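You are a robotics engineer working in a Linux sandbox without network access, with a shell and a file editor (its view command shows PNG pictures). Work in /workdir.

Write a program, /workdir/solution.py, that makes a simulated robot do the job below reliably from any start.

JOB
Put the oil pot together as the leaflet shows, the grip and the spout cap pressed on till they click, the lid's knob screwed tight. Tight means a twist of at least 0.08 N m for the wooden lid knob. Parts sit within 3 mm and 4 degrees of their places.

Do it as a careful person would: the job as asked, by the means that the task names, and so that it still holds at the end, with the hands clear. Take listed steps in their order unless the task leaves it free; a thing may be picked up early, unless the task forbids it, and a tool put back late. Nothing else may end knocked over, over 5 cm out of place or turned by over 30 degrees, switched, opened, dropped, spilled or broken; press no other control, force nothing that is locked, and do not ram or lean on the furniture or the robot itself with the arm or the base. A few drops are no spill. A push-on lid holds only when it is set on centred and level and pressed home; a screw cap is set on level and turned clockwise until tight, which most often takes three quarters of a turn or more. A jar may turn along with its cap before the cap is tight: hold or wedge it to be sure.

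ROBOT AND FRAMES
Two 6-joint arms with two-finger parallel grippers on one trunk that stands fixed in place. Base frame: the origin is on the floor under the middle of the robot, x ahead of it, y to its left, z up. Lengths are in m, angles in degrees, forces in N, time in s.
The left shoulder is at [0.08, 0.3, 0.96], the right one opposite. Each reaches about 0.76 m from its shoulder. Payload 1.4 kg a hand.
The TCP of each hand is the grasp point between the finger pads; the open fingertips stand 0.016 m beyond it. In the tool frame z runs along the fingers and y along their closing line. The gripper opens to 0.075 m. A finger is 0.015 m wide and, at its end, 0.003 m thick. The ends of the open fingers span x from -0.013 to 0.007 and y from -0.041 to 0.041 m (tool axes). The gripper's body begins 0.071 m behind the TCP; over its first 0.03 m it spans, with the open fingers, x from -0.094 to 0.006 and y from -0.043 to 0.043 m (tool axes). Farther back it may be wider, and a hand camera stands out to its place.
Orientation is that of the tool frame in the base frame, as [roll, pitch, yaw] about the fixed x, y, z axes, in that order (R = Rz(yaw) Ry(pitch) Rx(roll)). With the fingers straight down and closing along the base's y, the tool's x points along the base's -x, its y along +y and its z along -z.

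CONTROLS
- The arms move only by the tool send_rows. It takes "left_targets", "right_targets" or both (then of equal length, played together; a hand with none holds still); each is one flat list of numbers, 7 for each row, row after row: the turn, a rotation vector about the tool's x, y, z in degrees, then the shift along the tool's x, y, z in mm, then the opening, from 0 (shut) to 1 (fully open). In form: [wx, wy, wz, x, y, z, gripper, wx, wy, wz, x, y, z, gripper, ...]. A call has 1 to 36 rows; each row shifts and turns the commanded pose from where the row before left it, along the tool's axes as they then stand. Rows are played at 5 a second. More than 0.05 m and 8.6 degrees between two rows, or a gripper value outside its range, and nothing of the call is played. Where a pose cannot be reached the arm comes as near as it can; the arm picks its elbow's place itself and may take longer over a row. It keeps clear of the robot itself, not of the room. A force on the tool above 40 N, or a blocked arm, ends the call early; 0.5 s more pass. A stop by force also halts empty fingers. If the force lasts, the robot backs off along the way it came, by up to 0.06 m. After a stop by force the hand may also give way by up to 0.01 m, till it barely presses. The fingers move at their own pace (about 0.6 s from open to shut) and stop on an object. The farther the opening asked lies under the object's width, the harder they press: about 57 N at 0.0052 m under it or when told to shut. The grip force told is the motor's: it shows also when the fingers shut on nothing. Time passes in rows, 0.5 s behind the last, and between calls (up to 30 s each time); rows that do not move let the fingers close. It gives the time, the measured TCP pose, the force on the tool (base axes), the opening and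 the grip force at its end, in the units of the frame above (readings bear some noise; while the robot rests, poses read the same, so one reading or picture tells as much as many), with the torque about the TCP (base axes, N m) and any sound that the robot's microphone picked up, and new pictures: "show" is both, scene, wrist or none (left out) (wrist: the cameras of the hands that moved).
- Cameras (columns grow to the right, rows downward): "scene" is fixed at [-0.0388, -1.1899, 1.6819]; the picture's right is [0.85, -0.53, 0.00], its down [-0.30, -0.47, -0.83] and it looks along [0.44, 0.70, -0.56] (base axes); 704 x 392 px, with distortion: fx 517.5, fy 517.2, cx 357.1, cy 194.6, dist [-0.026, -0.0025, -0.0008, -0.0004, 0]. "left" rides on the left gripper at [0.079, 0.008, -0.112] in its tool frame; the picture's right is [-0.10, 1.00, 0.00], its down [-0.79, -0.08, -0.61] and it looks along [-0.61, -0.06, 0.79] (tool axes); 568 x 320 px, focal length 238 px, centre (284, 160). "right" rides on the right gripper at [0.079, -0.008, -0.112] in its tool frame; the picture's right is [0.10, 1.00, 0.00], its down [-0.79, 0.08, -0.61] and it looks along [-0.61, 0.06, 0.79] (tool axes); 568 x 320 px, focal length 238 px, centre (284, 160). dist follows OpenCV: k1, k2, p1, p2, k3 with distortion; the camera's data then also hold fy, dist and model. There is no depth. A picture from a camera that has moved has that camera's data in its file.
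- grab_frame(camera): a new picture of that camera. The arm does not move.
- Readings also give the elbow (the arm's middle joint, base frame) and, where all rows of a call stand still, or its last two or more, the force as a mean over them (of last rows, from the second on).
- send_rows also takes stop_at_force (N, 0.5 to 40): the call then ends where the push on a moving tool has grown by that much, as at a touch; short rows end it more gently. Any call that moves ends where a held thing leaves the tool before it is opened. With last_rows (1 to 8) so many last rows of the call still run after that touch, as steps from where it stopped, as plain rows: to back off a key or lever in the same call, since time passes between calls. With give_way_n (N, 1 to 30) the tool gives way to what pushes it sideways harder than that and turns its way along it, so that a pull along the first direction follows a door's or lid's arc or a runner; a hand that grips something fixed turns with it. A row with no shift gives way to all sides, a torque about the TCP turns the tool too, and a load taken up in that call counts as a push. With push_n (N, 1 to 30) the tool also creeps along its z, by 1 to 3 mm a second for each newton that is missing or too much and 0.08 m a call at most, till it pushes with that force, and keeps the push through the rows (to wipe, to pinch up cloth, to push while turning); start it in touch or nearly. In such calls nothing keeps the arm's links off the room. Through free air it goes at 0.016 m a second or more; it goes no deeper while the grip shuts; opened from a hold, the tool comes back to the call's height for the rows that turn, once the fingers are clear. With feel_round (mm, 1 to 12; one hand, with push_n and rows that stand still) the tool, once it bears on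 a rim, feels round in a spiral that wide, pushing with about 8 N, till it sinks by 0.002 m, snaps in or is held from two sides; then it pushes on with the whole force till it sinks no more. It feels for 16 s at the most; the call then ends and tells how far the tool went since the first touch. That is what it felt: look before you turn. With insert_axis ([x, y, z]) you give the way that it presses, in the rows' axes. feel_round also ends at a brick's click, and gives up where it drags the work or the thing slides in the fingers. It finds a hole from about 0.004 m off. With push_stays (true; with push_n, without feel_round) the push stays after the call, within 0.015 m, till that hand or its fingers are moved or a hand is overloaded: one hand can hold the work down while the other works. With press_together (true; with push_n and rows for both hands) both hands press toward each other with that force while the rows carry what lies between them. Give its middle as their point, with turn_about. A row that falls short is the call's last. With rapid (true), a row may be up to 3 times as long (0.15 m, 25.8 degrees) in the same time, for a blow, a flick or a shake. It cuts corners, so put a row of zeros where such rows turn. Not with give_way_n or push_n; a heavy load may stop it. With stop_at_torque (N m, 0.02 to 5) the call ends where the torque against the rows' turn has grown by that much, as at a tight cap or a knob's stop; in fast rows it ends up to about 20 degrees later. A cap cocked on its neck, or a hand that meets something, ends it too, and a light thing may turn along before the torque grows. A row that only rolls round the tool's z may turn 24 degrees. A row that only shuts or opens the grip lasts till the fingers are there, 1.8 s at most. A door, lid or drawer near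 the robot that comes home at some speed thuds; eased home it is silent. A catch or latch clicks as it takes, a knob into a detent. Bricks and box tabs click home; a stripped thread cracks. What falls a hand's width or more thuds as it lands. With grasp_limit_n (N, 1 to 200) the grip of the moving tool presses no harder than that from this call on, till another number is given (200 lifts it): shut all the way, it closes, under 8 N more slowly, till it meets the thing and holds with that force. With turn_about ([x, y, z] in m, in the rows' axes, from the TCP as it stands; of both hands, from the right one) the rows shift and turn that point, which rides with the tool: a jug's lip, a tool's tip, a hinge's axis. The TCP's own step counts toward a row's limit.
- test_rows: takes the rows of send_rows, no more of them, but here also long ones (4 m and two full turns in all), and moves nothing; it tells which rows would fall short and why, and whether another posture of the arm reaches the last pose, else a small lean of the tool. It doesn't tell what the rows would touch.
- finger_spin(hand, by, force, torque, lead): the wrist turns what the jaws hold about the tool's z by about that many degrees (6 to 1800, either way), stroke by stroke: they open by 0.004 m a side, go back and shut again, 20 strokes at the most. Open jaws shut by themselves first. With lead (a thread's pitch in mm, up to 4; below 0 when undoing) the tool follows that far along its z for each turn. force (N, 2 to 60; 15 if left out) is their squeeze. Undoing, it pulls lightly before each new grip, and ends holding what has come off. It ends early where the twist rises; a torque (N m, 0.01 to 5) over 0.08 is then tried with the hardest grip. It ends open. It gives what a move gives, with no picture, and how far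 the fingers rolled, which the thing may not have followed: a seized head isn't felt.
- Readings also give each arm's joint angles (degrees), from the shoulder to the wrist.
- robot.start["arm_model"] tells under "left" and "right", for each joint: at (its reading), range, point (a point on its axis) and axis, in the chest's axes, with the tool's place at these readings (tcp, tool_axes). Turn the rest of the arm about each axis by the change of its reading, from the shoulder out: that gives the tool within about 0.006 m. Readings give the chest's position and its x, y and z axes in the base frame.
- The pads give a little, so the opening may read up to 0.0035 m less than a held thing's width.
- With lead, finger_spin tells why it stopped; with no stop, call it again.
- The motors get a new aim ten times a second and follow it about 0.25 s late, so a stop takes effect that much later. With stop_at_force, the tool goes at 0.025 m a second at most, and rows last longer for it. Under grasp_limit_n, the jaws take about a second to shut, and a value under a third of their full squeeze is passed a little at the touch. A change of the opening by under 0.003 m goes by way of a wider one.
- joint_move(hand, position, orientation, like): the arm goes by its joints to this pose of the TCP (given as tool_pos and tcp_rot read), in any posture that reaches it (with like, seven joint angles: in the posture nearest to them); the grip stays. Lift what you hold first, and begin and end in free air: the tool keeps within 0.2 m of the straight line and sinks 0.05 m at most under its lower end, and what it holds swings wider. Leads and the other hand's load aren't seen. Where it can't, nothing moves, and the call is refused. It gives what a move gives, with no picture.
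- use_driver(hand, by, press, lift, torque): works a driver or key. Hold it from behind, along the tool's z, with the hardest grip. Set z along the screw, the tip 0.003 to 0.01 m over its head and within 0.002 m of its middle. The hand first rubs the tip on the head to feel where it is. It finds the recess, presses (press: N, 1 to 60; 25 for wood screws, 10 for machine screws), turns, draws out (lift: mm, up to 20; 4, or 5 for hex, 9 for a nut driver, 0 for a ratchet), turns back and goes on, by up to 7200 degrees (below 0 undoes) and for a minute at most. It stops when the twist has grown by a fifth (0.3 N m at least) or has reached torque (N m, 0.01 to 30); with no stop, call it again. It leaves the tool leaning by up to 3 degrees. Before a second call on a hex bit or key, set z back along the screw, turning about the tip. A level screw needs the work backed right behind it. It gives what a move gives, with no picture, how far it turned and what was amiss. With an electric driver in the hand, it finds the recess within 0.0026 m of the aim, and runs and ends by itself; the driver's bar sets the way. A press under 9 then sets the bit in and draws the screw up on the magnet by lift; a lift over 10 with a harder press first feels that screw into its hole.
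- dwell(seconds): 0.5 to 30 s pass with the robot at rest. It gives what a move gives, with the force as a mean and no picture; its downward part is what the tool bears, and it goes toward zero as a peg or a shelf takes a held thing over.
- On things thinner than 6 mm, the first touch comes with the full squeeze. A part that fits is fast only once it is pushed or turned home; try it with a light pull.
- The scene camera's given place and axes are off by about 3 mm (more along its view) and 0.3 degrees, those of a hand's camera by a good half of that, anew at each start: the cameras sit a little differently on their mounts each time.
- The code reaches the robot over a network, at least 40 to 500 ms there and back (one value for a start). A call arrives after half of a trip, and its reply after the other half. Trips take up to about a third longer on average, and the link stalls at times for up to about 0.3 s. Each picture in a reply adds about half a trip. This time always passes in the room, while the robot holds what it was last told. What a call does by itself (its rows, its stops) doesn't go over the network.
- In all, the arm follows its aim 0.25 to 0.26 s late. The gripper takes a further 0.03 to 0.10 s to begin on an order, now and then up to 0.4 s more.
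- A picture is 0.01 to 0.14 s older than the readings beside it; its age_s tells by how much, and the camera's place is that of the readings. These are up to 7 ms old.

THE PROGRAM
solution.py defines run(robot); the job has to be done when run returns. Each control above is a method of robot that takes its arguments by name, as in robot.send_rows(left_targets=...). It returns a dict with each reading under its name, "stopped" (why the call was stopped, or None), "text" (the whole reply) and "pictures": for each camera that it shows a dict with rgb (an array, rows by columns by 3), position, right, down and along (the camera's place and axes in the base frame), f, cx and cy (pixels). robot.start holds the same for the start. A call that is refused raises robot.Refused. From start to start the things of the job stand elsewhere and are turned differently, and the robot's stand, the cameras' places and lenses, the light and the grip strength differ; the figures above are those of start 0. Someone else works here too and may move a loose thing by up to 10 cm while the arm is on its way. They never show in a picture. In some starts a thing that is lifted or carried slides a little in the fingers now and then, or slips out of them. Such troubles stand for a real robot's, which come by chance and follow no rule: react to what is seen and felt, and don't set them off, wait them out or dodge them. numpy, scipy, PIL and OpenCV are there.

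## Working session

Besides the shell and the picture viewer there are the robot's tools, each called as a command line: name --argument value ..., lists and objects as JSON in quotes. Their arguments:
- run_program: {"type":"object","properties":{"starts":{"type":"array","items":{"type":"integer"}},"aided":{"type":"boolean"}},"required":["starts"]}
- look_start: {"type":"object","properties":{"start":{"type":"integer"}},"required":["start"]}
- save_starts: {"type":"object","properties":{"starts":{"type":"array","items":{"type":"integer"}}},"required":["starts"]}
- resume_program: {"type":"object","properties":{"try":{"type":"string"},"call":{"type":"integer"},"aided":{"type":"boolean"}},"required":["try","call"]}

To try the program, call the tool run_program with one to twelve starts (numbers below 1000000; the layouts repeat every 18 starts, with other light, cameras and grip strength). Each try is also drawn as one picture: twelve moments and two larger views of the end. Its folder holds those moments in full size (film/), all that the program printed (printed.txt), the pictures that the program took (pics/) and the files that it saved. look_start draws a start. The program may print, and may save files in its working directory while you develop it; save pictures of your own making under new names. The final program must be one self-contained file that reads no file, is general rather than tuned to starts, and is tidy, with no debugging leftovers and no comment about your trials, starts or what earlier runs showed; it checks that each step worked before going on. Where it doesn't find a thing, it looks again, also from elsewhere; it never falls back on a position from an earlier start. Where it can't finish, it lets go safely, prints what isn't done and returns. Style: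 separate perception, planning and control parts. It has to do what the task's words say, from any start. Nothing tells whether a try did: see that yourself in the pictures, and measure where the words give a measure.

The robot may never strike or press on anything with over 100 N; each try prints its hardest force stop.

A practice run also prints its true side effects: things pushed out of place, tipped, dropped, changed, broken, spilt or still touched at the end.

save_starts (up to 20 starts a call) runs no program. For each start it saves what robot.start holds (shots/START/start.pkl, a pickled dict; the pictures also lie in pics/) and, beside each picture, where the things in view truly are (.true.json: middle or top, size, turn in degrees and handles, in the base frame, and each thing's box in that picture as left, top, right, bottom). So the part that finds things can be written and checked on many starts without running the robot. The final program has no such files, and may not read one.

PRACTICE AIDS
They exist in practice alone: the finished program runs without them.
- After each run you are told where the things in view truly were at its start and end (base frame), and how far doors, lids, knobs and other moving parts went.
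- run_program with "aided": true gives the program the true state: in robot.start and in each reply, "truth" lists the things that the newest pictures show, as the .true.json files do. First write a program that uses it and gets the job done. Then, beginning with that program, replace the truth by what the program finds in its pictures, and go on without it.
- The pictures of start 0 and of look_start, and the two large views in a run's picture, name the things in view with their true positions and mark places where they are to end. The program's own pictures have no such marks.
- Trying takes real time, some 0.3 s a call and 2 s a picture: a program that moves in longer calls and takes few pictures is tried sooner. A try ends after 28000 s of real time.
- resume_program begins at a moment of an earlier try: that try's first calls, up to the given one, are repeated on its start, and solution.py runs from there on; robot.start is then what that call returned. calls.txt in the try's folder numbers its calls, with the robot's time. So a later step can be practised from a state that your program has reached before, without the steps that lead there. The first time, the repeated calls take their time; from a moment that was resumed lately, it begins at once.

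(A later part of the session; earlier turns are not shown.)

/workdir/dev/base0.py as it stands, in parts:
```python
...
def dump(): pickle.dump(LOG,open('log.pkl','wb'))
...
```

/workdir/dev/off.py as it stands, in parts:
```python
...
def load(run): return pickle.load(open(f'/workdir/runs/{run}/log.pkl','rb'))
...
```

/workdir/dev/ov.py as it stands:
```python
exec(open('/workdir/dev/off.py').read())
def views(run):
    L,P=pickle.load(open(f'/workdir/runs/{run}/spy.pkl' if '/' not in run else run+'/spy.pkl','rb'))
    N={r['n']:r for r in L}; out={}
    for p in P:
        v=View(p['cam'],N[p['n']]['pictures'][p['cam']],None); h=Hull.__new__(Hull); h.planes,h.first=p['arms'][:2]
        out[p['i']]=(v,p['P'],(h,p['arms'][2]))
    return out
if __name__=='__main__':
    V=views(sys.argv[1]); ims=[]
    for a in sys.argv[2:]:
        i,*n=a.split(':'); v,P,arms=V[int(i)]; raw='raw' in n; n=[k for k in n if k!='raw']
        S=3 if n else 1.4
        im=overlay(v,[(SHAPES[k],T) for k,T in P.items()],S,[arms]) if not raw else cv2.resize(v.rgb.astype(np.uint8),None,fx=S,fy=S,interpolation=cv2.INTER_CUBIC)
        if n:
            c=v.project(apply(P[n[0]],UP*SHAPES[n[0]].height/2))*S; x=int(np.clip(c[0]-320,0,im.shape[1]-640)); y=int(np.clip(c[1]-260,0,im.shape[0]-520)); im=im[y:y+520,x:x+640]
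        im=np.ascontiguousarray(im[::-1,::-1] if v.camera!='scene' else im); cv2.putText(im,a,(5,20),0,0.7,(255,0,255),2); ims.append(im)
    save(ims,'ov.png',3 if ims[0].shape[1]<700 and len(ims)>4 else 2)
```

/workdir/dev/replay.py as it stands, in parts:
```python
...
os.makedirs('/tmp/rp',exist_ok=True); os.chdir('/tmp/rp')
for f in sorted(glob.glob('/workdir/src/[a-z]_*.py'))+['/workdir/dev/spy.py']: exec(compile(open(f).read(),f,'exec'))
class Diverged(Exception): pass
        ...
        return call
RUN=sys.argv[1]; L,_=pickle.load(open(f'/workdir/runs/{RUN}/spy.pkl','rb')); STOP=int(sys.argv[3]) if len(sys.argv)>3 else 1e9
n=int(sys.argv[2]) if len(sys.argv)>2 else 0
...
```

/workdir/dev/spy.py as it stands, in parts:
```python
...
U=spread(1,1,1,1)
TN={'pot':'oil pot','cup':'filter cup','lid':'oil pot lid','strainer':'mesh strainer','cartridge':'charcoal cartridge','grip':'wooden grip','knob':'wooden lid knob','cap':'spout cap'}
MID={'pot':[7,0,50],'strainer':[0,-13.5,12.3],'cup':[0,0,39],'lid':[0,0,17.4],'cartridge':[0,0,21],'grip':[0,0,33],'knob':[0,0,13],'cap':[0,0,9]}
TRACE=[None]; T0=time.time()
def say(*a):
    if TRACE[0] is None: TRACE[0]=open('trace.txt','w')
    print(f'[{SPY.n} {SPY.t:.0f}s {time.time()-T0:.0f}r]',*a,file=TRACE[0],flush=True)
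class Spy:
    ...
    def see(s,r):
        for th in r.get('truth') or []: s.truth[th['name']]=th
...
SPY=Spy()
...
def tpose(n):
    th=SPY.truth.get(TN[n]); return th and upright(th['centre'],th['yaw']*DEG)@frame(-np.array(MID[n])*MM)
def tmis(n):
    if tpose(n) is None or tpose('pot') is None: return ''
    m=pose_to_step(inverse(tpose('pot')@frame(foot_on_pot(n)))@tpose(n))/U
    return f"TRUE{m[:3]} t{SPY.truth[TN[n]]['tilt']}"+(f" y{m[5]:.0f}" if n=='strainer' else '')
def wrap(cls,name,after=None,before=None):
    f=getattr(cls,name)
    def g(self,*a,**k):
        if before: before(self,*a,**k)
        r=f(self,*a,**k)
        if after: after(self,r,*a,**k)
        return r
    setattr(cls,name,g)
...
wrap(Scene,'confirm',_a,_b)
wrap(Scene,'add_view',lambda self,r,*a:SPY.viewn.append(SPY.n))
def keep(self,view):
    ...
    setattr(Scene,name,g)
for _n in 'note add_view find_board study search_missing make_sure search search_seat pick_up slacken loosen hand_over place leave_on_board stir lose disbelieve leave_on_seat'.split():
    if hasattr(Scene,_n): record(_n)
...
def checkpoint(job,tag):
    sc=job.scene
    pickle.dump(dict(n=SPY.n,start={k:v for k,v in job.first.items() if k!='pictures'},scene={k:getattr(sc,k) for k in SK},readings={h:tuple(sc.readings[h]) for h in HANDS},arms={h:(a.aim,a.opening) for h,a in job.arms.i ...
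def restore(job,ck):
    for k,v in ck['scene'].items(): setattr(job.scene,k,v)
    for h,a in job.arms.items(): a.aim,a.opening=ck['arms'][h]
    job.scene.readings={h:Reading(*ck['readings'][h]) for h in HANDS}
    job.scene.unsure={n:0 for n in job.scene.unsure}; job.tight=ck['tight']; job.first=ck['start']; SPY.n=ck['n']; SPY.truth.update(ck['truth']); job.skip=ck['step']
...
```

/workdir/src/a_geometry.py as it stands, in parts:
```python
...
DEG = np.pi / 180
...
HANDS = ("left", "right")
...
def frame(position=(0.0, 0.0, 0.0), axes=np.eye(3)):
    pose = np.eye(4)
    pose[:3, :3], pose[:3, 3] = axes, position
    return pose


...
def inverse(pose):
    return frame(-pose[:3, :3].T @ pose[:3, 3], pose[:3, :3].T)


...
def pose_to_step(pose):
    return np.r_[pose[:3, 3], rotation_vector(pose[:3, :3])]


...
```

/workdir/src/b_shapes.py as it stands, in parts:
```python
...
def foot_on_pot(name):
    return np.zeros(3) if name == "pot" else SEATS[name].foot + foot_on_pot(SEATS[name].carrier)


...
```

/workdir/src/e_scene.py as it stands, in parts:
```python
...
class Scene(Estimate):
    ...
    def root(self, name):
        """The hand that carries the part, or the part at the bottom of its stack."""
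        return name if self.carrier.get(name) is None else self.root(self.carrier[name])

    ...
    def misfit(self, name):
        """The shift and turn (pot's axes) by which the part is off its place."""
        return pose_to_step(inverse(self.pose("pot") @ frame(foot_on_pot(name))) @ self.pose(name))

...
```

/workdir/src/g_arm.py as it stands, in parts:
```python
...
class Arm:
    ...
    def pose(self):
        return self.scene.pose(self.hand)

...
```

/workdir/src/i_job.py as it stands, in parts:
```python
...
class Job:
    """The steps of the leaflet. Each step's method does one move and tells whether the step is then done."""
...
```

```bash
cd /workdir && export OMP_NUM_THREADS=1 && (python dev/replay.py 017_start3 > /tmp/rp3.txt 2>&1 & python dev/replay.py 017_start10 > /tmp/rp10.txt 2>&1; wait); for s in 0 3 10 11; do cp /tmp/rp/ops_017_start$s.pkl runs/017_start$s/ops.pkl; done; cp -r src src_old2
cat > dev/per.py <<'E'
# per.py RUN [stop call]: perception-only replay of the recorded scene operations with the present source
import sys,pickle,glob,os
RUN=sys.argv[1]; os.makedirs('/tmp/rp/'+RUN,exist_ok=True); os.chdir('/tmp/rp/'+RUN)
for f in sorted(glob.glob(os.environ.get('SRC','/workdir/src')+'/[a-z]_*.py'))+['/workdir/dev/spy.py']: exec(compile(open(f).read(),f,'exec'))
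L,_=pickle.load(open(f'/workdir/runs/{RUN}/spy.pkl','rb')); N={r['n']:r for r in L}; ops=pickle.load(open(f'/workdir/runs/{RUN}/ops.pkl','rb'))
STOP=int(sys.argv[2]) if len(sys.argv)>2 else 1e9
TRACE[0]=sys.stdout; SPY.start=L[0]; SPY.Refused=KeyError
ck=L[0].get('ck')
if ck: SPY.start=ck['start']
job=Job(SPY); sc=job.scene
if ck: restore(job,ck)
FITS=[]
wrap(Scene,'fuse',lambda self,r,view,name,fit,*a:SPY.quiet or FITS.append(dict(n=SPY.n,i=self.views.index(view),cam=view.camera,name=name,fit=tuple(fit),s=self.surprise,ok=r,root=self.root(name),told=view.told_pose,rd={h:tuple(x) for h,x in view.readings.items()},true=tpose(name),est=self.pose(name))))
if os.path.exists('/workdir/dev/patch.py'): exec(open('/workdir/dev/patch.py').read())
ERR=[]
for name,args,n,unsure in ops:
    if n>STOP: break
    SPY.n=n; SPY.see(N[n]); SPY.t=N[n].get('time_s') or SPY.t
    a=[(sc.views[x[1]] if x[0]=='view' else N[x[1]]) if isinstance(x,tuple) and isinstance(x[0],str) else x for x in args]
    if name=='add_view': a[1]=a[1]['pictures'][a[0]]
    if name=='make_sure' and a[0] in unsure and a[0] in sc.unsure: sc.unsure[a[0]]=min(unsure[a[0]],sc.unsure[a[0]])
    try: r=(globals().get('op_'+name) or getattr(sc,name))(*a)
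    except KeyError as e: say('KEYERROR',name,e); continue
    if name=='study':
        for p in ('cup','strainer','lid'):
            if r.get(p) and sc.root(p)=='pot' and tpose(p) is not None:
                m=pose_to_step(inverse(tpose('pot')@frame(foot_on_pot(p)))@tpose(p))/U; e=sc.misfit(p)/U
                ERR.append((p,sc.root('lid')=='pot',*(e-m)[[0,1,2,5]])); say('   SITS',p,e,tmis(p))
s=np.array([f['s'] for f in FITS]); print('SUM',RUN,'fits',len(s),'median %.1f mean(clip70) %.2f'%(np.median(s),np.minimum(s,70).mean()),'>20:',(s>20).sum(),'>70:',(s>70).sum())
for p,l in(('cup',0),('cup',1),('strainer',0),('strainer',1),('lid',1)):
    e=np.array([x[2:] for x in ERR if x[:2]==(p,l)])
    if len(e): print('SUM  ',p,l,len(e),'mean',e.mean(0)[:3+(p=='strainer')],'rms',np.sqrt((e**2).mean(0))[:3+(p=='strainer')])
for h in HANDS: print('SUM  ',h,*[(k[1],(sc.mean[v]/(U if k[1]=='foot' else DEG)).round(1).tolist()) for k,v in sc.at.items() if k[0]==h and k[1]!='play'])
pickle.dump((L,SPY.pics),open('spy.pkl','wb')); pickle.dump(FITS,open('fits.pkl','wb'))
E
(python dev/per.py 017_start11 > /tmp/p11.txt 2>&1 & python dev/per.py 017_start0 > /tmp/p0.txt 2>&1; wait); grep SUM /tmp/p0.txt /tmp/p11.txt -h
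python - <<'E'
import pickle,numpy as np
np.set_printoptions(suppress=True,precision=0,linewidth=200)
for R in('017_start11','017_start0'):
  F=pickle.load(open(f'/tmp/rp/{R}/fits.pkl','rb')); print(R)
  for f in F:
    if f['s']>25: print(f['n'],f['i'],f['cam'],f['name'],f['root'],round(f['s']),'share %.2f/%d'%(f['fit'][3],f['fit'][4]),np.degrees(f['rd'][f['cam']][1]) if f['cam']!='scene' else '')
E
```

```text
SUM 017_start0 fits 489 median 1.0 mean(clip70) 3.27 >20: 15 >70: 5
SUM   cup 0 17 mean [-0.1  0.7  0.1] rms [0.1 0.7 0.3]
SUM   cup 1 42 mean [-0.2  0.3 -0. ] rms [0.6 0.8 0.1]
SUM   strainer 0 5 mean [ 0.3  0.2  0.1 -3.1] rms [0.4 0.2 0.1 3.1]
SUM   strainer 1 36 mean [ 2.8  0.6  1.2 -2.9] rms [3.4 1.6 1.4 3.7]
SUM   lid 1 56 mean [0.3 0.4 0.2] rms [0.5 0.9 0.5]
SUM   left ('foot', [-4.8, 3.7, 0.9, 0.2, -1.6, 0.1]) ('offset', [-0.6, 0.3, 1.2, -1.9, -2.2, 0.6]) ('sag', [1.0, -0.7, 2.0])
SUM   right ('foot', [-1.8, 0.8, 1.0, -0.1, -1.5, 0.1]) ('offset', [0.2, 0.4, 0.5, -1.0, 0.6, 2.3]) ('sag', [1.5, 0.1, 1.7])
SUM 017_start11 fits 745 median 1.9 mean(clip70) 5.92 >20: 47 >70: 16
SUM   cup 0 40 mean [ 0.3  0.3 -0.9] rms [0.4 0.5 0.9]
SUM   cup 1 61 mean [ 0.   0.4 -1. ] rms [0.7 0.6 1. ]
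SUM   strainer 0 12 mean [ 0.2 -0.9  0.4 -0.1] rms [0.4 0.9 0.7 0.1]
SUM   strainer 1 67 mean [-0.6 -0.4  1.5  1.1] rms [1.7 0.9 1.8 2.3]
SUM   lid 1 69 mean [-0.1 -0.6  0.2] rms [0.9 1.  0.9]
SUM   left ('foot', [1.7, 0.2, -2.5, 0.0, -1.2, 0.0]) ('offset', [-0.4, -0.6, 0.5, 0.5, -1.0, 2.9]) ('sag', [2.4, -0.4, 1.6])
SUM   right ('foot', [14.9, -6.1, -8.1, 0.1, -0.7, -0.2]) ('offset', [-0.7, -0.6, 0.1, 4.4, -2.4, 0.9]) ('sag', [2.3, -1.3, 0.8])
017_start11
358 77 right knob knob 30 share 0.91/58 [-23.  57.  36.  76.  78.  68.]
416 90 right knob pot 94 share 0.69/68 [ 25.  52.  33.  61.  57. -46.]
416 90 right lid pot 117 share 0.64/77 [ 25.  52.  33.  61.  57. -46.]
418 91 right knob pot 96 share 0.75/72 [ 26.  52.  33.  61.  58. -45.]
418 91 right lid pot 126 share 0.68/88 [ 26.  52.  33.  61.  58. -45.]
426 92 right strainer pot 79 share 0.72/76 [ 26.  47.  47.  50.  58. -44.]
498 100 left lid pot 30 share 0.64/85 [33. 47. 38. 67. 90. -3.]
526 108 left lid left 32 share 0.67/44 [ 37.  32.  81.  34. 104.  18.]
538 109 left strainer pot 52 share 0.74/35 [33. 46. 39. 66. 90. -2.]
538 109 left knob pot 65 share 0.96/51 [33. 46. 39. 66. 90. -2.]
538 109 left lid pot 104 share 0.61/79 [33. 46. 39. 66. 90. -2.]
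540 110 left strainer pot 35 share 0.77/46 [ 39.  50.  39.  66. 117.  42.]
540 110 left lid pot 48 share 0.87/135 [ 39.  50.  39.  66. 117.  42.]
568 114 left strainer pot 70 share 0.76/29 [34. 47. 38. 67. 90. -2.]
568 114 left knob pot 70 share 0.96/53 [34. 47. 38. 67. 90. -2.]
568 114 left lid pot 122 share 0.60/78 [34. 47. 38. 67. 90. -2.]
570 115 left strainer pot 43 share 0.75/46 [ 39.  49.  40.  64. 117.  42.]
570 115 left lid pot 56 share 0.85/132 [ 39.  49.  40.  64. 117.  42.]
574 116 right lid pot 482 share 0.69/80 [ 26.  54.  27.  64.  57. -45.]
581 118 right lid pot 473 share 0.71/84 [ 26.  55.  26.  64.  57. -45.]
583 119 right lid pot 527 share 0.74/87 [ 26.  55.  26.  64.  57. -45.]
588 120 right lid pot 474 share 0.75/84 [ 26.  55.  26.  64.  57. -45.]
590 121 right lid pot 474 share 0.63/74 [ 26.  56.  25.  64.  57. -45.]
598 122 right strainer pot 81 share 0.93/41 [ 26.  57.  25.  65.  57. -45.]
598 122 right lid pot 83 share 0.51/88 [ 26.  57.  25.  65.  57. -45.]
600 123 right knob pot 84 share 0.73/69 [ 26.  53.  26.  64.  57. -46.]
600 123 right lid pot 62 share 0.70/62 [ 26.  53.  26.  64.  57. -46.]
613 124 right strainer pot 27 share 0.55/38 [ 26.  50.  43.  52.  57. -45.]
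613 124 right knob pot 31 share 0.60/29 [ 26.  50.  43.  52.  57. -45.]
613 124 right lid pot 25 share 0.73/148 [ 26.  50.  43.  52.  57. -45.]
654 130 left strainer pot 47 share 0.87/75 [ 21.  36.  65.  49.  54. -50.]
684 137 left lid pot 44 share 0.65/84 [33. 47. 38. 67. 90. -2.]
690 139 right strainer pot 39 share 0.97/34 [ 26.  55.  30.  63.  57. -46.]
690 139 right knob pot 52 share 0.60/62 [ 26.  55.  30.  63.  57. -46.]
694 140 right lid pot 107 share 0.77/134 [ 26.  59.  26.  66.  57. -47.]
743 145 left strainer pot 28 share 0.76/16 [33. 32. 69. 43. 90. -3.]
751 149 left strainer pot 30 share 0.90/46 [ 38.  38.  65.  50. 106.  24.]
772 152 left lid pot 51 share 0.68/88 [33. 49. 36. 68. 91. -2.]
837 167 left strainer pot 42 share 0.88/37 [33. 50. 31. 70. 91. -2.]
837 167 left knob pot 37 share 0.94/51 [33. 50. 31. 70. 91. -2.]
837 167 left lid pot 57 share 0.52/60 [33. 50. 31. 70. 91. -2.]
017_start0
301 66 right cap pot 45 share 1.00/44 [15. 18. 94. 28. 90. -1.]
338 75 right cap pot 91 share 0.98/42 [15. 33. 60. 62. 89. -1.]
338 75 right lid pot 124 share 0.82/99 [15. 33. 60. 62. 89. -1.]
339 76 left lid pot 26 share 0.75/83 [46. 19. 86. 22. 91.  0.]
342 77 right lid pot 89 share 0.90/103 [ 12.  43.  42.  81.  68. -57.]
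344 78 right lid pot 92 share 0.89/102 [ 12.  43.  42.  81.  68. -57.]
351 79 right lid pot 37 share 0.84/135 [ 11.  41.  54.  72.  68. -58.]
568 123 right knob pot 38 share 0.98/84 [15. 35. 60. 59. 90. -2.]
568 123 right lid pot 77 share 0.89/109 [15. 35. 60. 59. 90. -2.]
570 124 right strainer pot 46 share 0.54/27 [  2.  30.  62.  68.  60. -55.]
570 124 right lid pot 25 share 0.83/109 [  2.  30.  62.  68.  60. -55.]
```

```bash
cd /workdir && export OMP_NUM_THREADS=1 && python dev/ov.py /tmp/rp/017_start11 90:lid 109:lid 114:lid 116:lid 139:lid 167:lid; grep "look \(89\|90\|91\|92\|108\|109\|110\|114\|116\|117\|139\|167\) " /tmp/p11.txt | cut -c1-250
```

```text
[413 638s 30r] look 89 left pot?.27/12/.0/.0/-1 cup+.81/57/1.0/.3/6 stra+.82/55/.5/.1/1 knob+.61/25/1.0/.8/7 lid?.44/47/1.0/1.0/-1
[416 650s 31r] look 90 right stra+.58/30/1.0/.0/11 knob-.69/68/.9/1.0/94 lid-.64/77/1.0/.7/117
[418 652s 31r] look 91 right stra+.60/21/.5/.1/5 knob-.75/72/.9/1.0/96 lid-.68/88/1.0/.6/126
[426 660s 31r] look 92 right cup+.51/24/1.0/.0/7 stra?.72/76/.9/.3/79 knob+.69/51/.9/1.0/4 lid+.70/145/1.0/1.0/13
[526 859s 35r] look 108 left pot+.70/90/.8/.8/3 cup+.92/98/.8/.3/2 stra+.68/15/1.0/.1/14 grip+.72/56/.9/1.0/0 knob+.89/31/1.0/.7/25 cap+1.00/31/1.0/1.0/0 lid+.67/44/1.0/.3/32
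[538 873s 35r] look 109 left pot?.42/47/.9/.3/-1 cup+.86/55/.9/.3/3 stra+.74/35/.9/.3/52 grip+.73/38/.9/1.0/1 knob+.96/51/.9/1.0/65 cap+.98/43/1.0/1.0/1 lid-.61/79/1.0/.9/104
[540 877s 35r] look 110 left pot?.49/39/1.0/.2/-1 cup+.75/69/.9/.3/1 stra+.77/46/.7/.2/35 grip+.97/78/.9/.9/9 knob+.89/62/1.0/1.0/10 cap+.79/33/1.0/1.0/3 lid+.87/135/1.0/.9/48
[568 908s 36r] look 114 left pot?.41/44/1.0/.3/-1 cup+.79/55/.9/.3/2 stra+.76/29/.9/.3/70 grip+.81/42/.9/1.0/2 knob+.96/53/.9/1.0/70 cap+.98/44/1.0/1.0/1 lid-.60/78/1.0/.9/122
[574 928s 36r] look 116 right stra+.90/18/1.0/.0/11 knob-.14/14/.9/1.0/-1 lid-.69/80/1.0/.6/482
[576 930s 36r] look 117 right stra+.80/16/1.0/.0/24 knob-.02/2/.6/1.0/-1 lid?.44/55/1.0/.7/-1
[690 1147s 41r] look 139 right pot?.00/0/.0/.0/-1 cup?.33/7/.0/.0/-1 stra+.97/34/1.0/.1/39 knob+.60/62/.9/1.0/52 lid+.63/98/1.0/.9/17
[837 1399s 48r] look 167 left pot?.50/45/1.0/.1/-1 cup+.87/41/1.0/.3/0 stra+.88/37/.9/.4/42 grip+.79/41/1.0/1.0/2 knob+.94/51/.9/1.0/37 cap+.98/49/1.0/1.0/1 lid+.52/60/1.0/.9/57
```

View /workdir/pics/ov.png

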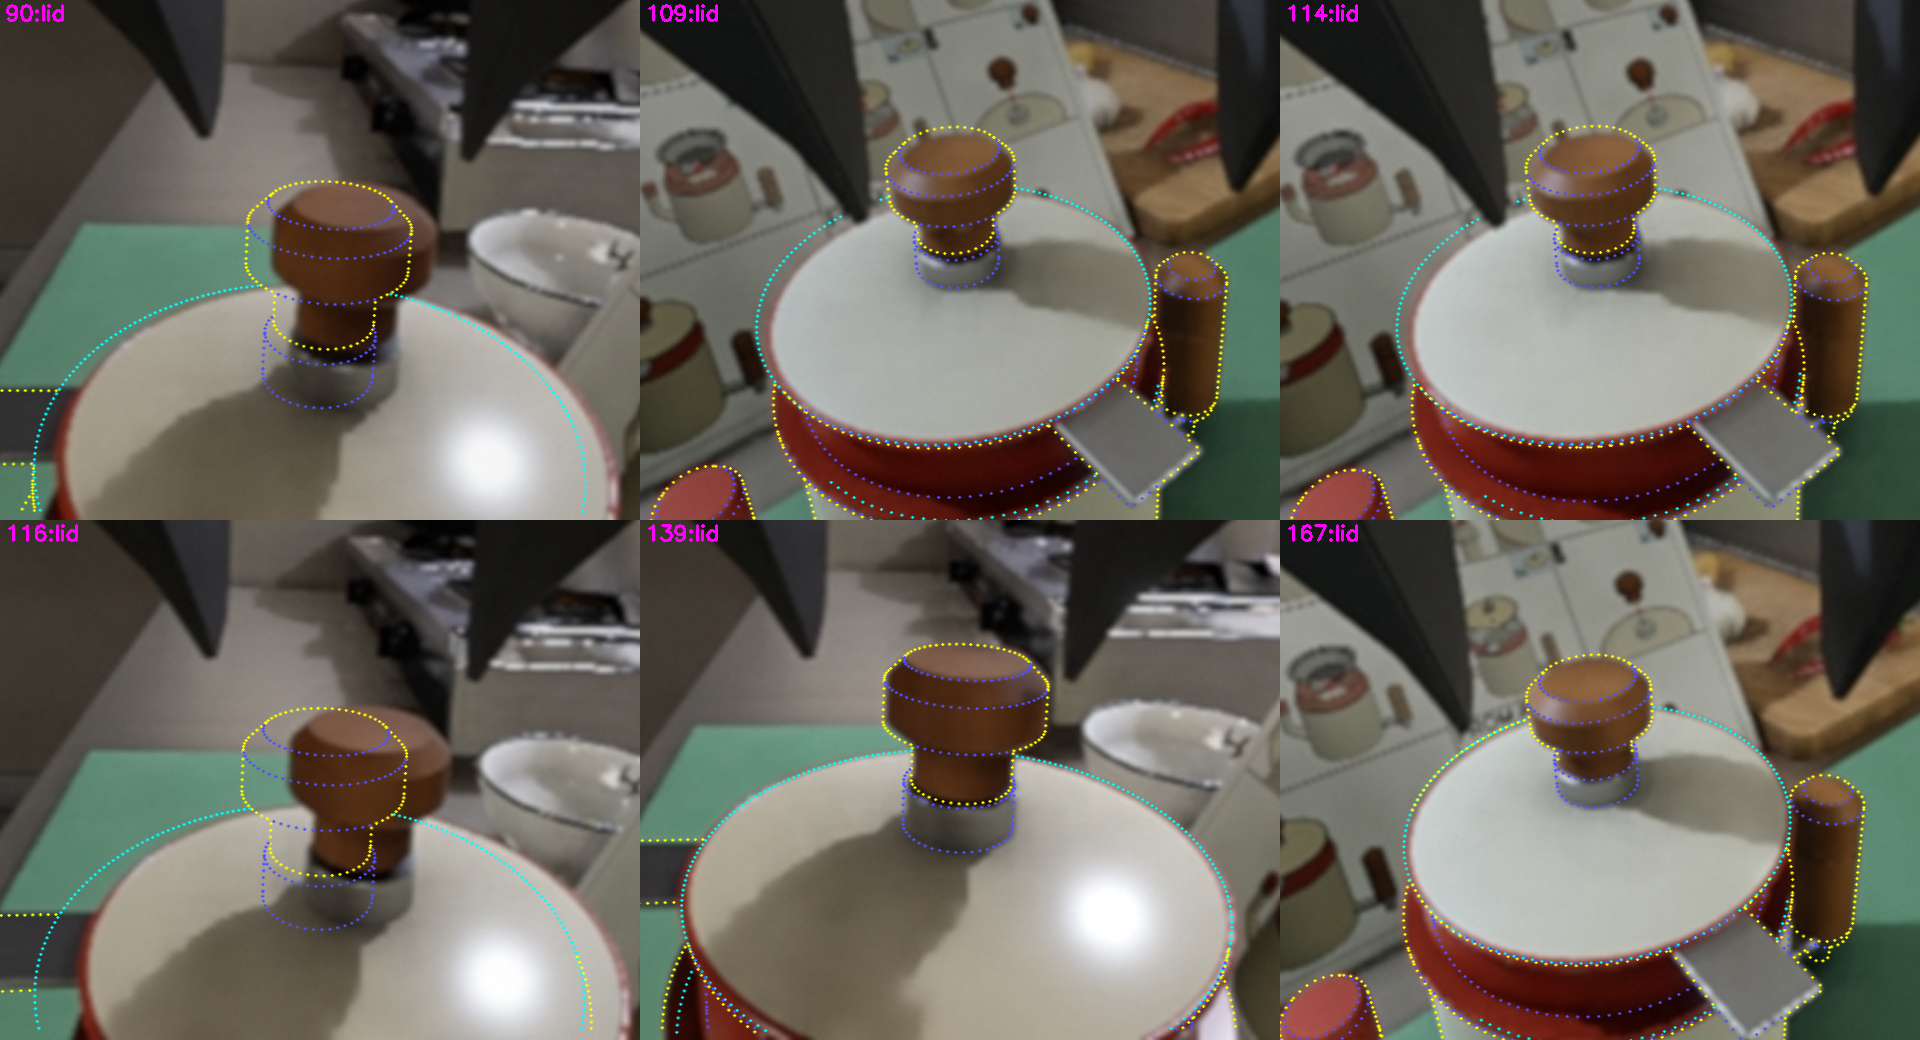

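```bash
cd /workdir && export OMP_NUM_THREADS=1 && grep -B3 "SITS strainer" /tmp/p0.txt | grep "look\|SITS strainer" | cut -c1-200 | head -50
```

```text
[257 425s 20r] look 57 right stra?1.00/11/1.0/.1/-1 grip?1.00/10/.0/.0/-1
[258 426s 20r] look 58 left pot?.49/25/1.0/.2/-1 cup+.90/75/1.0/.4/2 stra+1.00/38/1.0/.8/1 grip+1.00/17/.0/.0/0
[258 426s 20r]    SITS strainer [ 0.2  0.6  0.3 -0.   0.1 -1.4] TRUE[0.5 0.6 0.1] t0 y1
[279 459s 20r] look 61 right lid+.97/179/1.0/1.0/1
[281 465s 20r] look 62 right pot?.82/9/.0/.0/-1 cup+.63/37/1.0/.2/0 stra+.87/59/.9/.4/4 grip+.84/59/1.0/.7/0 cap+1.00/45/1.0/1.0/0 lid+.99/183/1.0/1.0/0
[281 465s 20r]    SITS strainer [ 0.9  0.9  0.1  0.1  0.1 -1.7] TRUE[0.5 0.6 0.1] t0 y1
[283 473s 21r] look 63 left pot?.37/22/1.0/.2/-1 cup+.95/104/1.0/.4/3 stra+1.00/39/1.0/.6/3 lid+.71/80/1.0/1.0/3
[283 473s 21r]    SITS strainer [ 0.9  0.9  0.2 -0.   0.2 -2.4] TRUE[0.5 0.6 0.1] t0 y1
[287 476s 21r] look 64 right pot?.80/8/.0/.0/-1 cup+.65/42/1.0/.2/1 stra+.88/60/.8/.3/0 grip+.83/64/1.0/.7/0 cap+1.00/50/1.0/1.0/0 lid+.98/180/1.0/1.0/0
[287 476s 21r]    SITS strainer [ 0.9  0.9  0.1  0.   0.2 -2.5] TRUE[0.5 0.6 0.1] t0 y1
[288 478s 21r] look 65 left pot?.48/24/1.0/.2/-1 cup+.95/100/1.0/.3/5 stra+.97/37/.9/.4/1 lid+.70/77/1.0/.9/3
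[288 478s 21r]    SITS strainer [ 0.9  0.9  0.2 -0.1  0.2 -2.5] TRUE[0.5 0.6 0.1] t0 y1
[301 489s 21r] look 66 right cup?.44/18/.0/.0/-1 stra+.78/21/.0/.0/2 grip+.86/50/.9/.5/16 cap+1.00/44/1.0/.9/45 lid+1.00/204/1.0/1.0/3
[301 489s 21r]    SITS strainer [ 0.7  0.5  0.4  0.   0.2 -3.4] TRUE[-0.5 -2.3  0.1] t0 y2
[319 531s 22r] look 72 left pot?.33/10/.0/.0/-1 cup+.98/80/1.0/.4/3 stra+.85/35/.3/.1/1 knob+.87/27/1.0/.4/2 lid+.82/91/1.0/1.0/11
[319 531s 22r]    SITS strainer [ 0.7  0.3  0.4  0.   0.1 -3.2] TRUE[-0.5 -2.3  0.1] t0 y2
[324 536s 22r] look 74 left pot?.52/11/.0/.0/-1 cup+.97/62/1.0/.4/2 stra+.85/35/.3/.1/1 knob+.90/28/1.0/.4/2 lid+.79/88/1.0/1.0/5
[324 536s 22r]    SITS strainer [ 0.6  0.2  0.4  0.   0.1 -3.1] TRUE[-0.5 -2.3  0.1] t0 y2
[338 549s 23r] look 75 right cup+.88/23/.0/.0/0 stra+.97/34/.0/.0/22 grip+1.00/68/.9/.7/20 knob+.83/68/1.0/1.0/2 cap-.98/42/1.0/1.0/91 lid-.82/99/1.0/.8/124
[338 549s 23r]    SITS strainer [ 0.7  0.   0.5  0.1 -0.  -3.6] TRUE[-0.7 -2.3  0.1] t0 y3
[339 550s 23r] look 76 left pot?.44/8/.0/.0/-1 cup+.95/72/1.0/.4/1 stra+.88/35/.5/.1/2 knob+.98/54/1.0/1.0/11 lid+.75/83/1.0/.9/26
[339 550s 23r]    SITS strainer [ 0.7 -0.2  0.4  0.  -0.  -3.5] TRUE[-0.7 -2.3  0.1] t0 y3
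[342 561s 23r] look 77 right cup+.79/19/.0/.0/4 stra+.75/46/1.0/.0/14 grip+1.00/15/1.0/.0/5 knob+.74/62/1.0/1.0/12 lid-.90/103/1.0/.8/89
[342 561s 23r]    SITS strainer [ 1.   0.   0.7  0.  -0.1 -3.3] TRUE[-0.7 -2.3  0.1] t0 y3
[344 563s 23r] look 78 right cup+.87/20/.0/.0/2 stra+.64/29/1.0/.0/10 grip+.94/15/1.0/.0/3 knob+.71/60/1.0/1.0/3 lid-.89/102/1.0/.8/92
[344 563s 23r]    SITS strainer [ 1.1  0.1  0.8  0.  -0.1 -3. ] TRUE[-0.7 -2.3  0.1] t0 y3
[351 570s 23r] look 79 right cup+.73/44/.8/.2/4 stra+.75/54/1.0/.0/20 knob+.67/40/1.0/1.0/2 lid+.84/135/1.0/.9/37
[351 570s 23r]    SITS strainer [ 4.2  0.4  0.9  0.  -0.1 -2.4] TRUE[-0.5 -1.3  0.1] t0 y3
[361 591s 24r] look 80 right cup+.54/42/.8/.2/5 stra+.85/28/1.0/.0/8 knob+.59/35/1.0/1.0/1 lid+.85/135/1.0/.9/4
[361 591s 24r]    SITS strainer [ 6.  -0.8  1.  -0.  -0.2 -3.6] TRUE[-0.3 -1.3  0.1] t0 y2
[370 611s 24r] look 81 right cup+.77/50/1.0/.2/6 stra+.68/34/1.0/.0/5 knob+.59/37/.9/1.0/1 lid+.82/132/1.0/.9/2
[370 611s 24r]    SITS strainer [ 6.3 -1.1  0.9  0.  -0.1 -4.1] TRUE[-0.3 -1.3  0.1] t0 y2
[379 630s 24r] look 82 right cup+.62/48/1.0/.2/2 stra+.67/26/1.0/.0/0 knob+.66/41/1.0/1.0/1 lid+.84/132/1.0/.9/0
[379 630s 24r]    SITS strainer [ 6.3 -0.8  0.9  0.  -0.1 -4.1] TRUE[-0.3 -1.3  0.1] t0 y2
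[393 669s 25r] look 86 left pot?.90/9/1.0/.1/-1 cup+.94/79/1.0/.3/3 stra+.61/36/.2/.1/18 knob+.86/59/1.0/1.0/8 lid+.66/92/1.0/.9/5
[393 669s 25r]    SITS strainer [ 2.8 -1.   1.   0.1 -0.2 -1.2] TRUE[-0.3 -1.3  0.1] t0 y2
[398 685s 25r] look 88 right cup+.70/50/1.0/.2/8 stra+.62/59/1.0/.1/18 knob+.73/51/1.0/1.0/2 lid+.92/123/1.0/.9/2
[398 685s 25r]    SITS strainer [ 2.1 -0.9  1.   0.1 -0.3 -1.6] TRUE[-0.3 -1.3  0.1] t0 y2
[403 703s 25r] look 90 left pot?1.00/11/1.0/.1/-1 cup+.99/88/1.0/.4/3 stra+.68/40/.3/.1/1 knob+.86/59/1.0/1.0/0 lid+.70/99/1.0/.9/1
[403 703s 25r]    SITS strainer [ 2.1 -1.1  1.   0.1 -0.4 -1.4] TRUE[-0.3 -1.3  0.1] t0 y2
[408 718s 26r] look 92 right cup+.86/24/.0/.0/0 stra+.51/32/1.0/.0/15 grip?1.00/10/.0/.0/-1 knob+.84/68/1.0/1.0/1 lid+.90/108/1.0/.9/0
[408 718s 26r]    SITS strainer [ 2.6 -0.9  1.2  0.1 -0.4 -0.6] TRUE[-0.3 -1.3  0.1] t0 y2
[415 725s 26r] look 93 right cup+.64/36/1.0/.1/2 stra+.67/34/1.0/.0/11 knob+.72/47/1.0/1.0/2 lid+.89/143/1.0/.9/1
[415 725s 26r]    SITS strainer [ 5.4 -1.3  1.2  0.1 -0.3 -1.5] TRUE[-0.3 -1.3  0.1] t0 y2
[425 747s 26r] look 94 right pot?.70/7/.0/.0/-1 cup+.65/40/1.0/.2/5 stra+.72/42/1.0/.0/1 knob+.76/47/1.0/1.0/1 lid+.84/135/1.0/.9/0
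[425 747s 26r]    SITS strainer [ 5.7 -0.8  1.2  0.1 -0.3 -1.6] TRUE[-0.3 -1.3  0.1] t0 y2
[434 769s 26r] look 95 right pot?.82/9/.0/.0/-1 cup+.61/36/1.0/.2/2 stra+.77/27/1.0/.0/1 knob+.85/57/1.0/1.0/0 lid+.75/121/1.0/.9/1
[434 769s 26r]    SITS strainer [ 4.9 -0.6  1.2  0.1 -0.3 -1.2] TRUE[-0.3 -1.3  0.1] t0 y2
[441 788s 26r] look 96 right cup?.90/9/.0/.0/-1 stra+.73/16/.0/.0/6 grip+1.00/61/1.0/.7/2 knob+.97/87/1.0/1.0/4 cap+.97/35/1.0/.7/2 lid+.90/104/1.0/.8/3
[441 788s 26r]    SITS strainer [ 1.8 -3.1  1.3  0.1 -0.3  0.7] TRUE[-0.  -0.3  0.1] t0 y2
```

```bash
cd /workdir && export OMP_NUM_THREADS=1 && python dev/ov.py /tmp/rp/017_start0 58:strainer 62:strainer 62:strainer:raw 80:lid 86:lid 88:lid 88:lid:raw 96:lid 96:lid:raw
```

```text
(no output)
```

View /workdir/pics/ov.png

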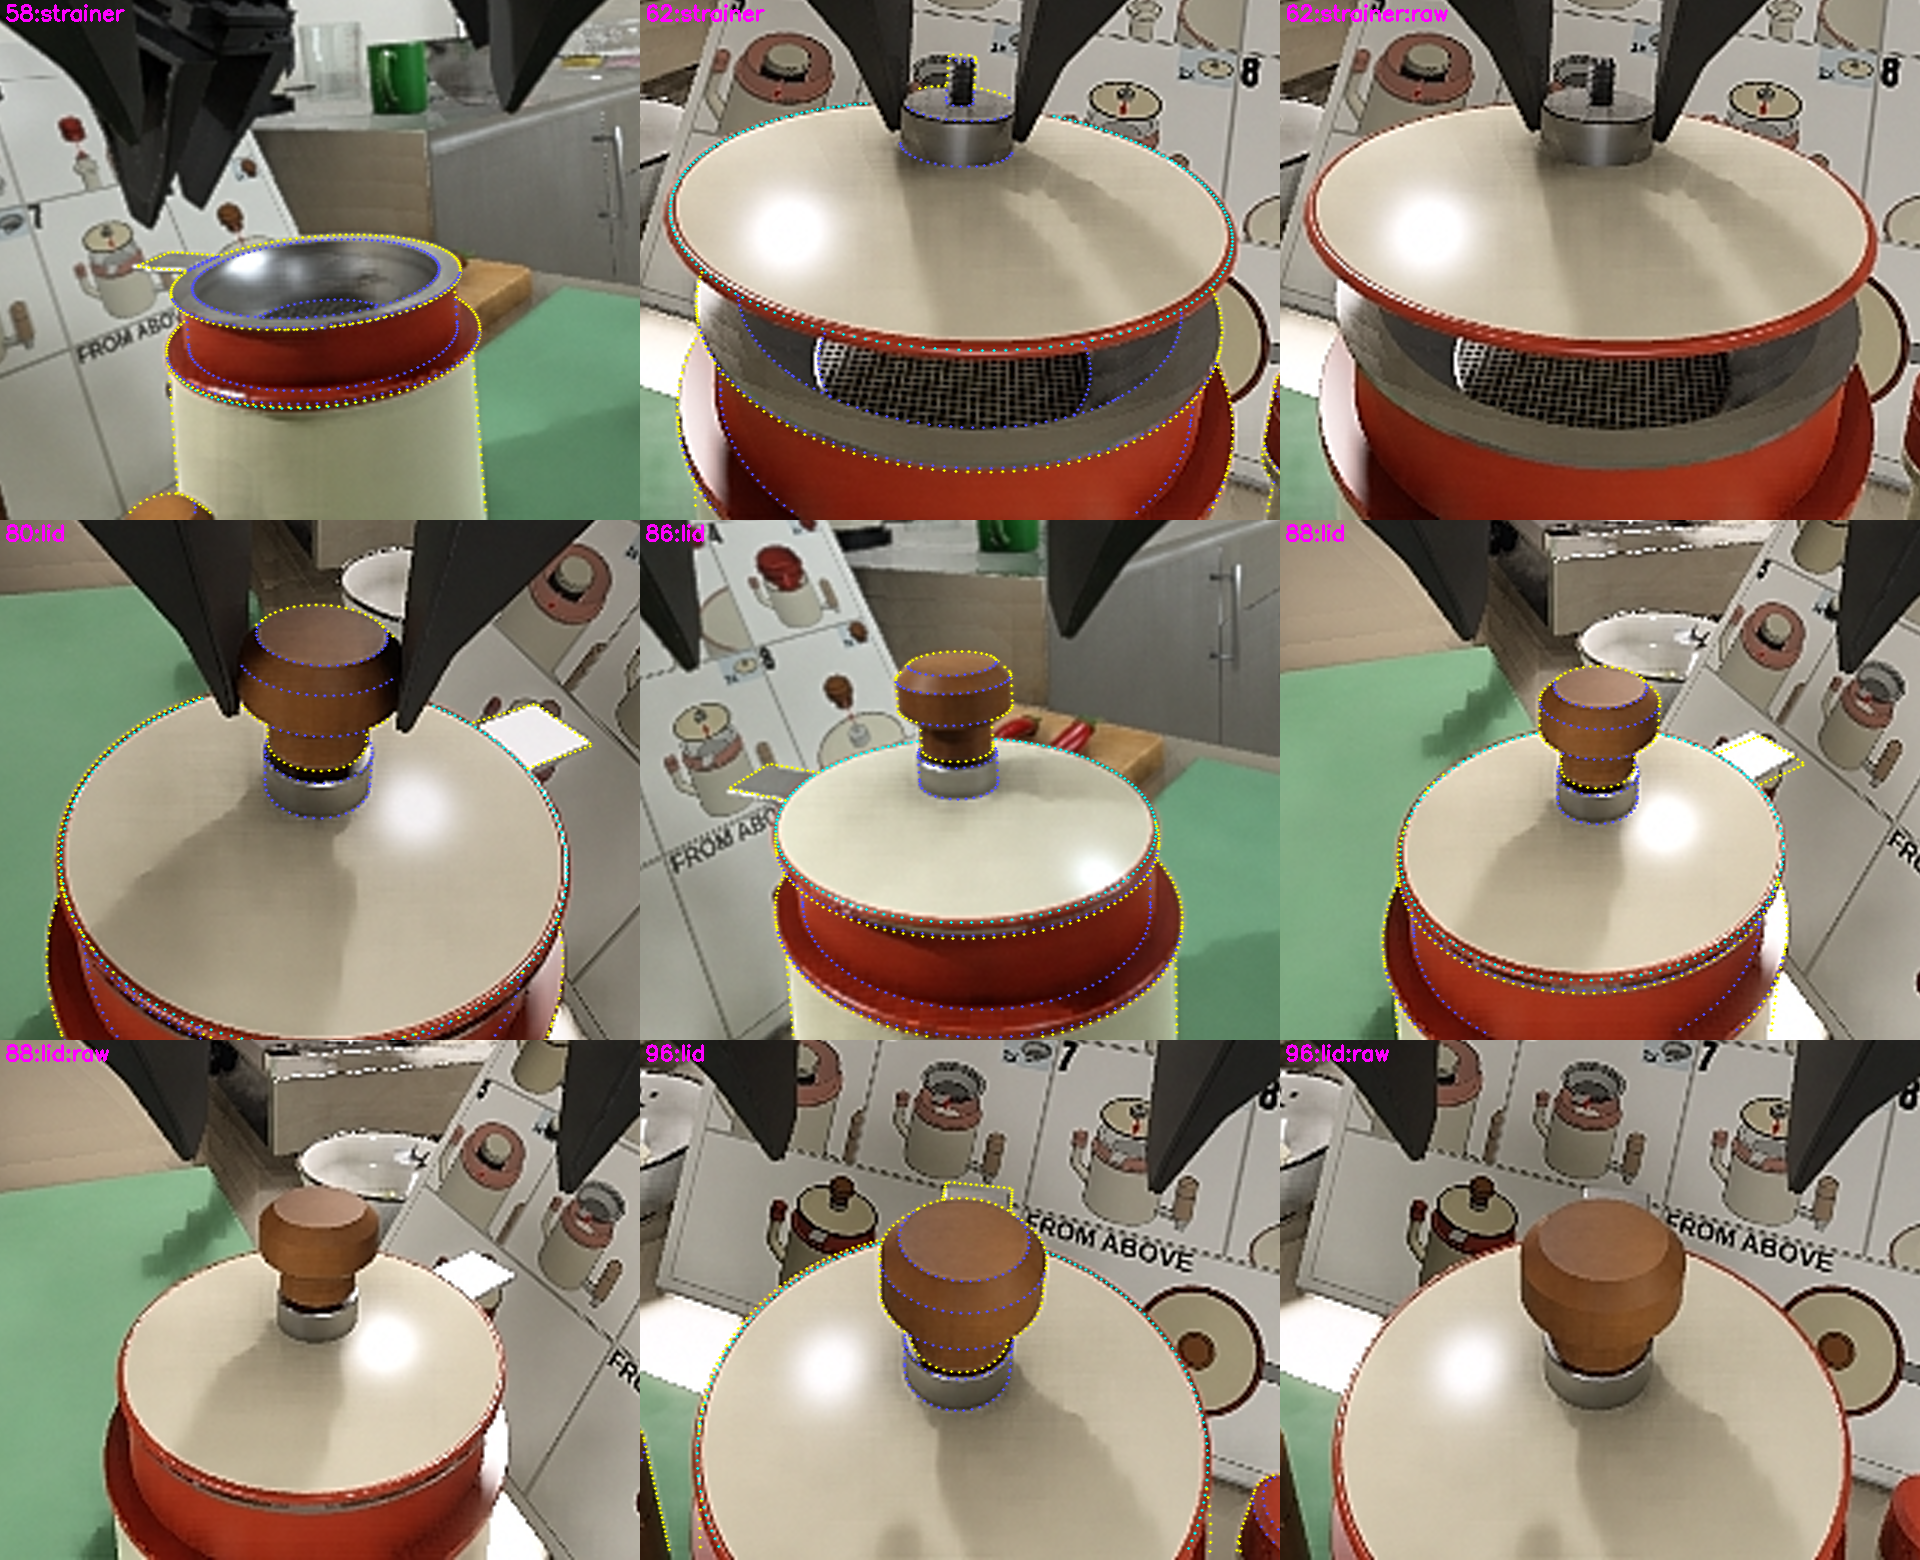

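View /workdir/start0/pics/000_scene.png

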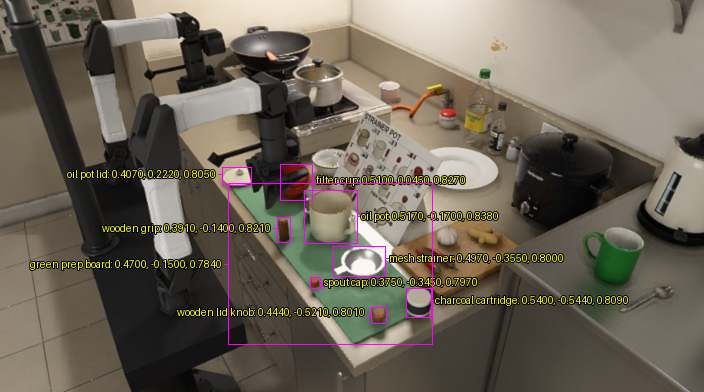

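```bash
cd /workdir && ls start0 start0/pics runs/017_start0 | head -40; ls pics | head -80; python -c "
import json;d=json.load(open('shots/0/pics/000_scene.true.json'));print(d.keys());[print(t) for t in d['things'] if 'strainer' in t['name'] or 'oil pot'==t['name']]"; cat runs/017_start0/printed.txt | tail -40 | cut -c1-400
```

```text
runs/017_start0:
calls.txt
ck_100.pkl
ck_103.pkl
ck_151.pkl
ck_17.pkl
ck_191.pkl
ck_258.pkl
ck_302.pkl
ck_339.pkl
ck_452.pkl
ck_545.pkl
ck_570.pkl
ck_58.pkl
ck_599.pkl
film
film.png
ops.pkl
pics
printed.txt
solution.py
spy.pkl
trace.txt

start0:
pics

start0/pics:
000_left.json
000_left.png
000_right.json
000_right.png
000_scene.json
000_scene.png
a.png
b.png
fr.png
m.png
m0.png
m1.png
m2.png
ov.png
ov1.png
dict_keys(['time_s', 'things'])
{'name': 'oil pot', 'centre': [0.517, -0.17, 0.838], 'size': [0.204, 0.116, 0.1], 'yaw': 104.0, 'tilt': 0, 'foot_top_z': [0.788, 0.888], 'box': [304, 190, 357, 243]}
{'name': 'mesh strainer', 'centre': [0.497, -0.355, 0.8], 'size': [0.111, 0.138, 0.025], 'yaw': -90.0, 'tilt': 0, 'foot_top_z': [0.788, 0.813], 'box': [333, 246, 385, 276]}
Done: find the parts.
Done: put the grip on.
Done: put the cap on.
Setback: the cup is not where it was.
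Done: put the cup on.
Done: put the cartridge on.
Done: put the strainer on.
Done: put the lid on.
Done: put the knob on.
Done: screw the knob tight.
The oil pot is put together.
```

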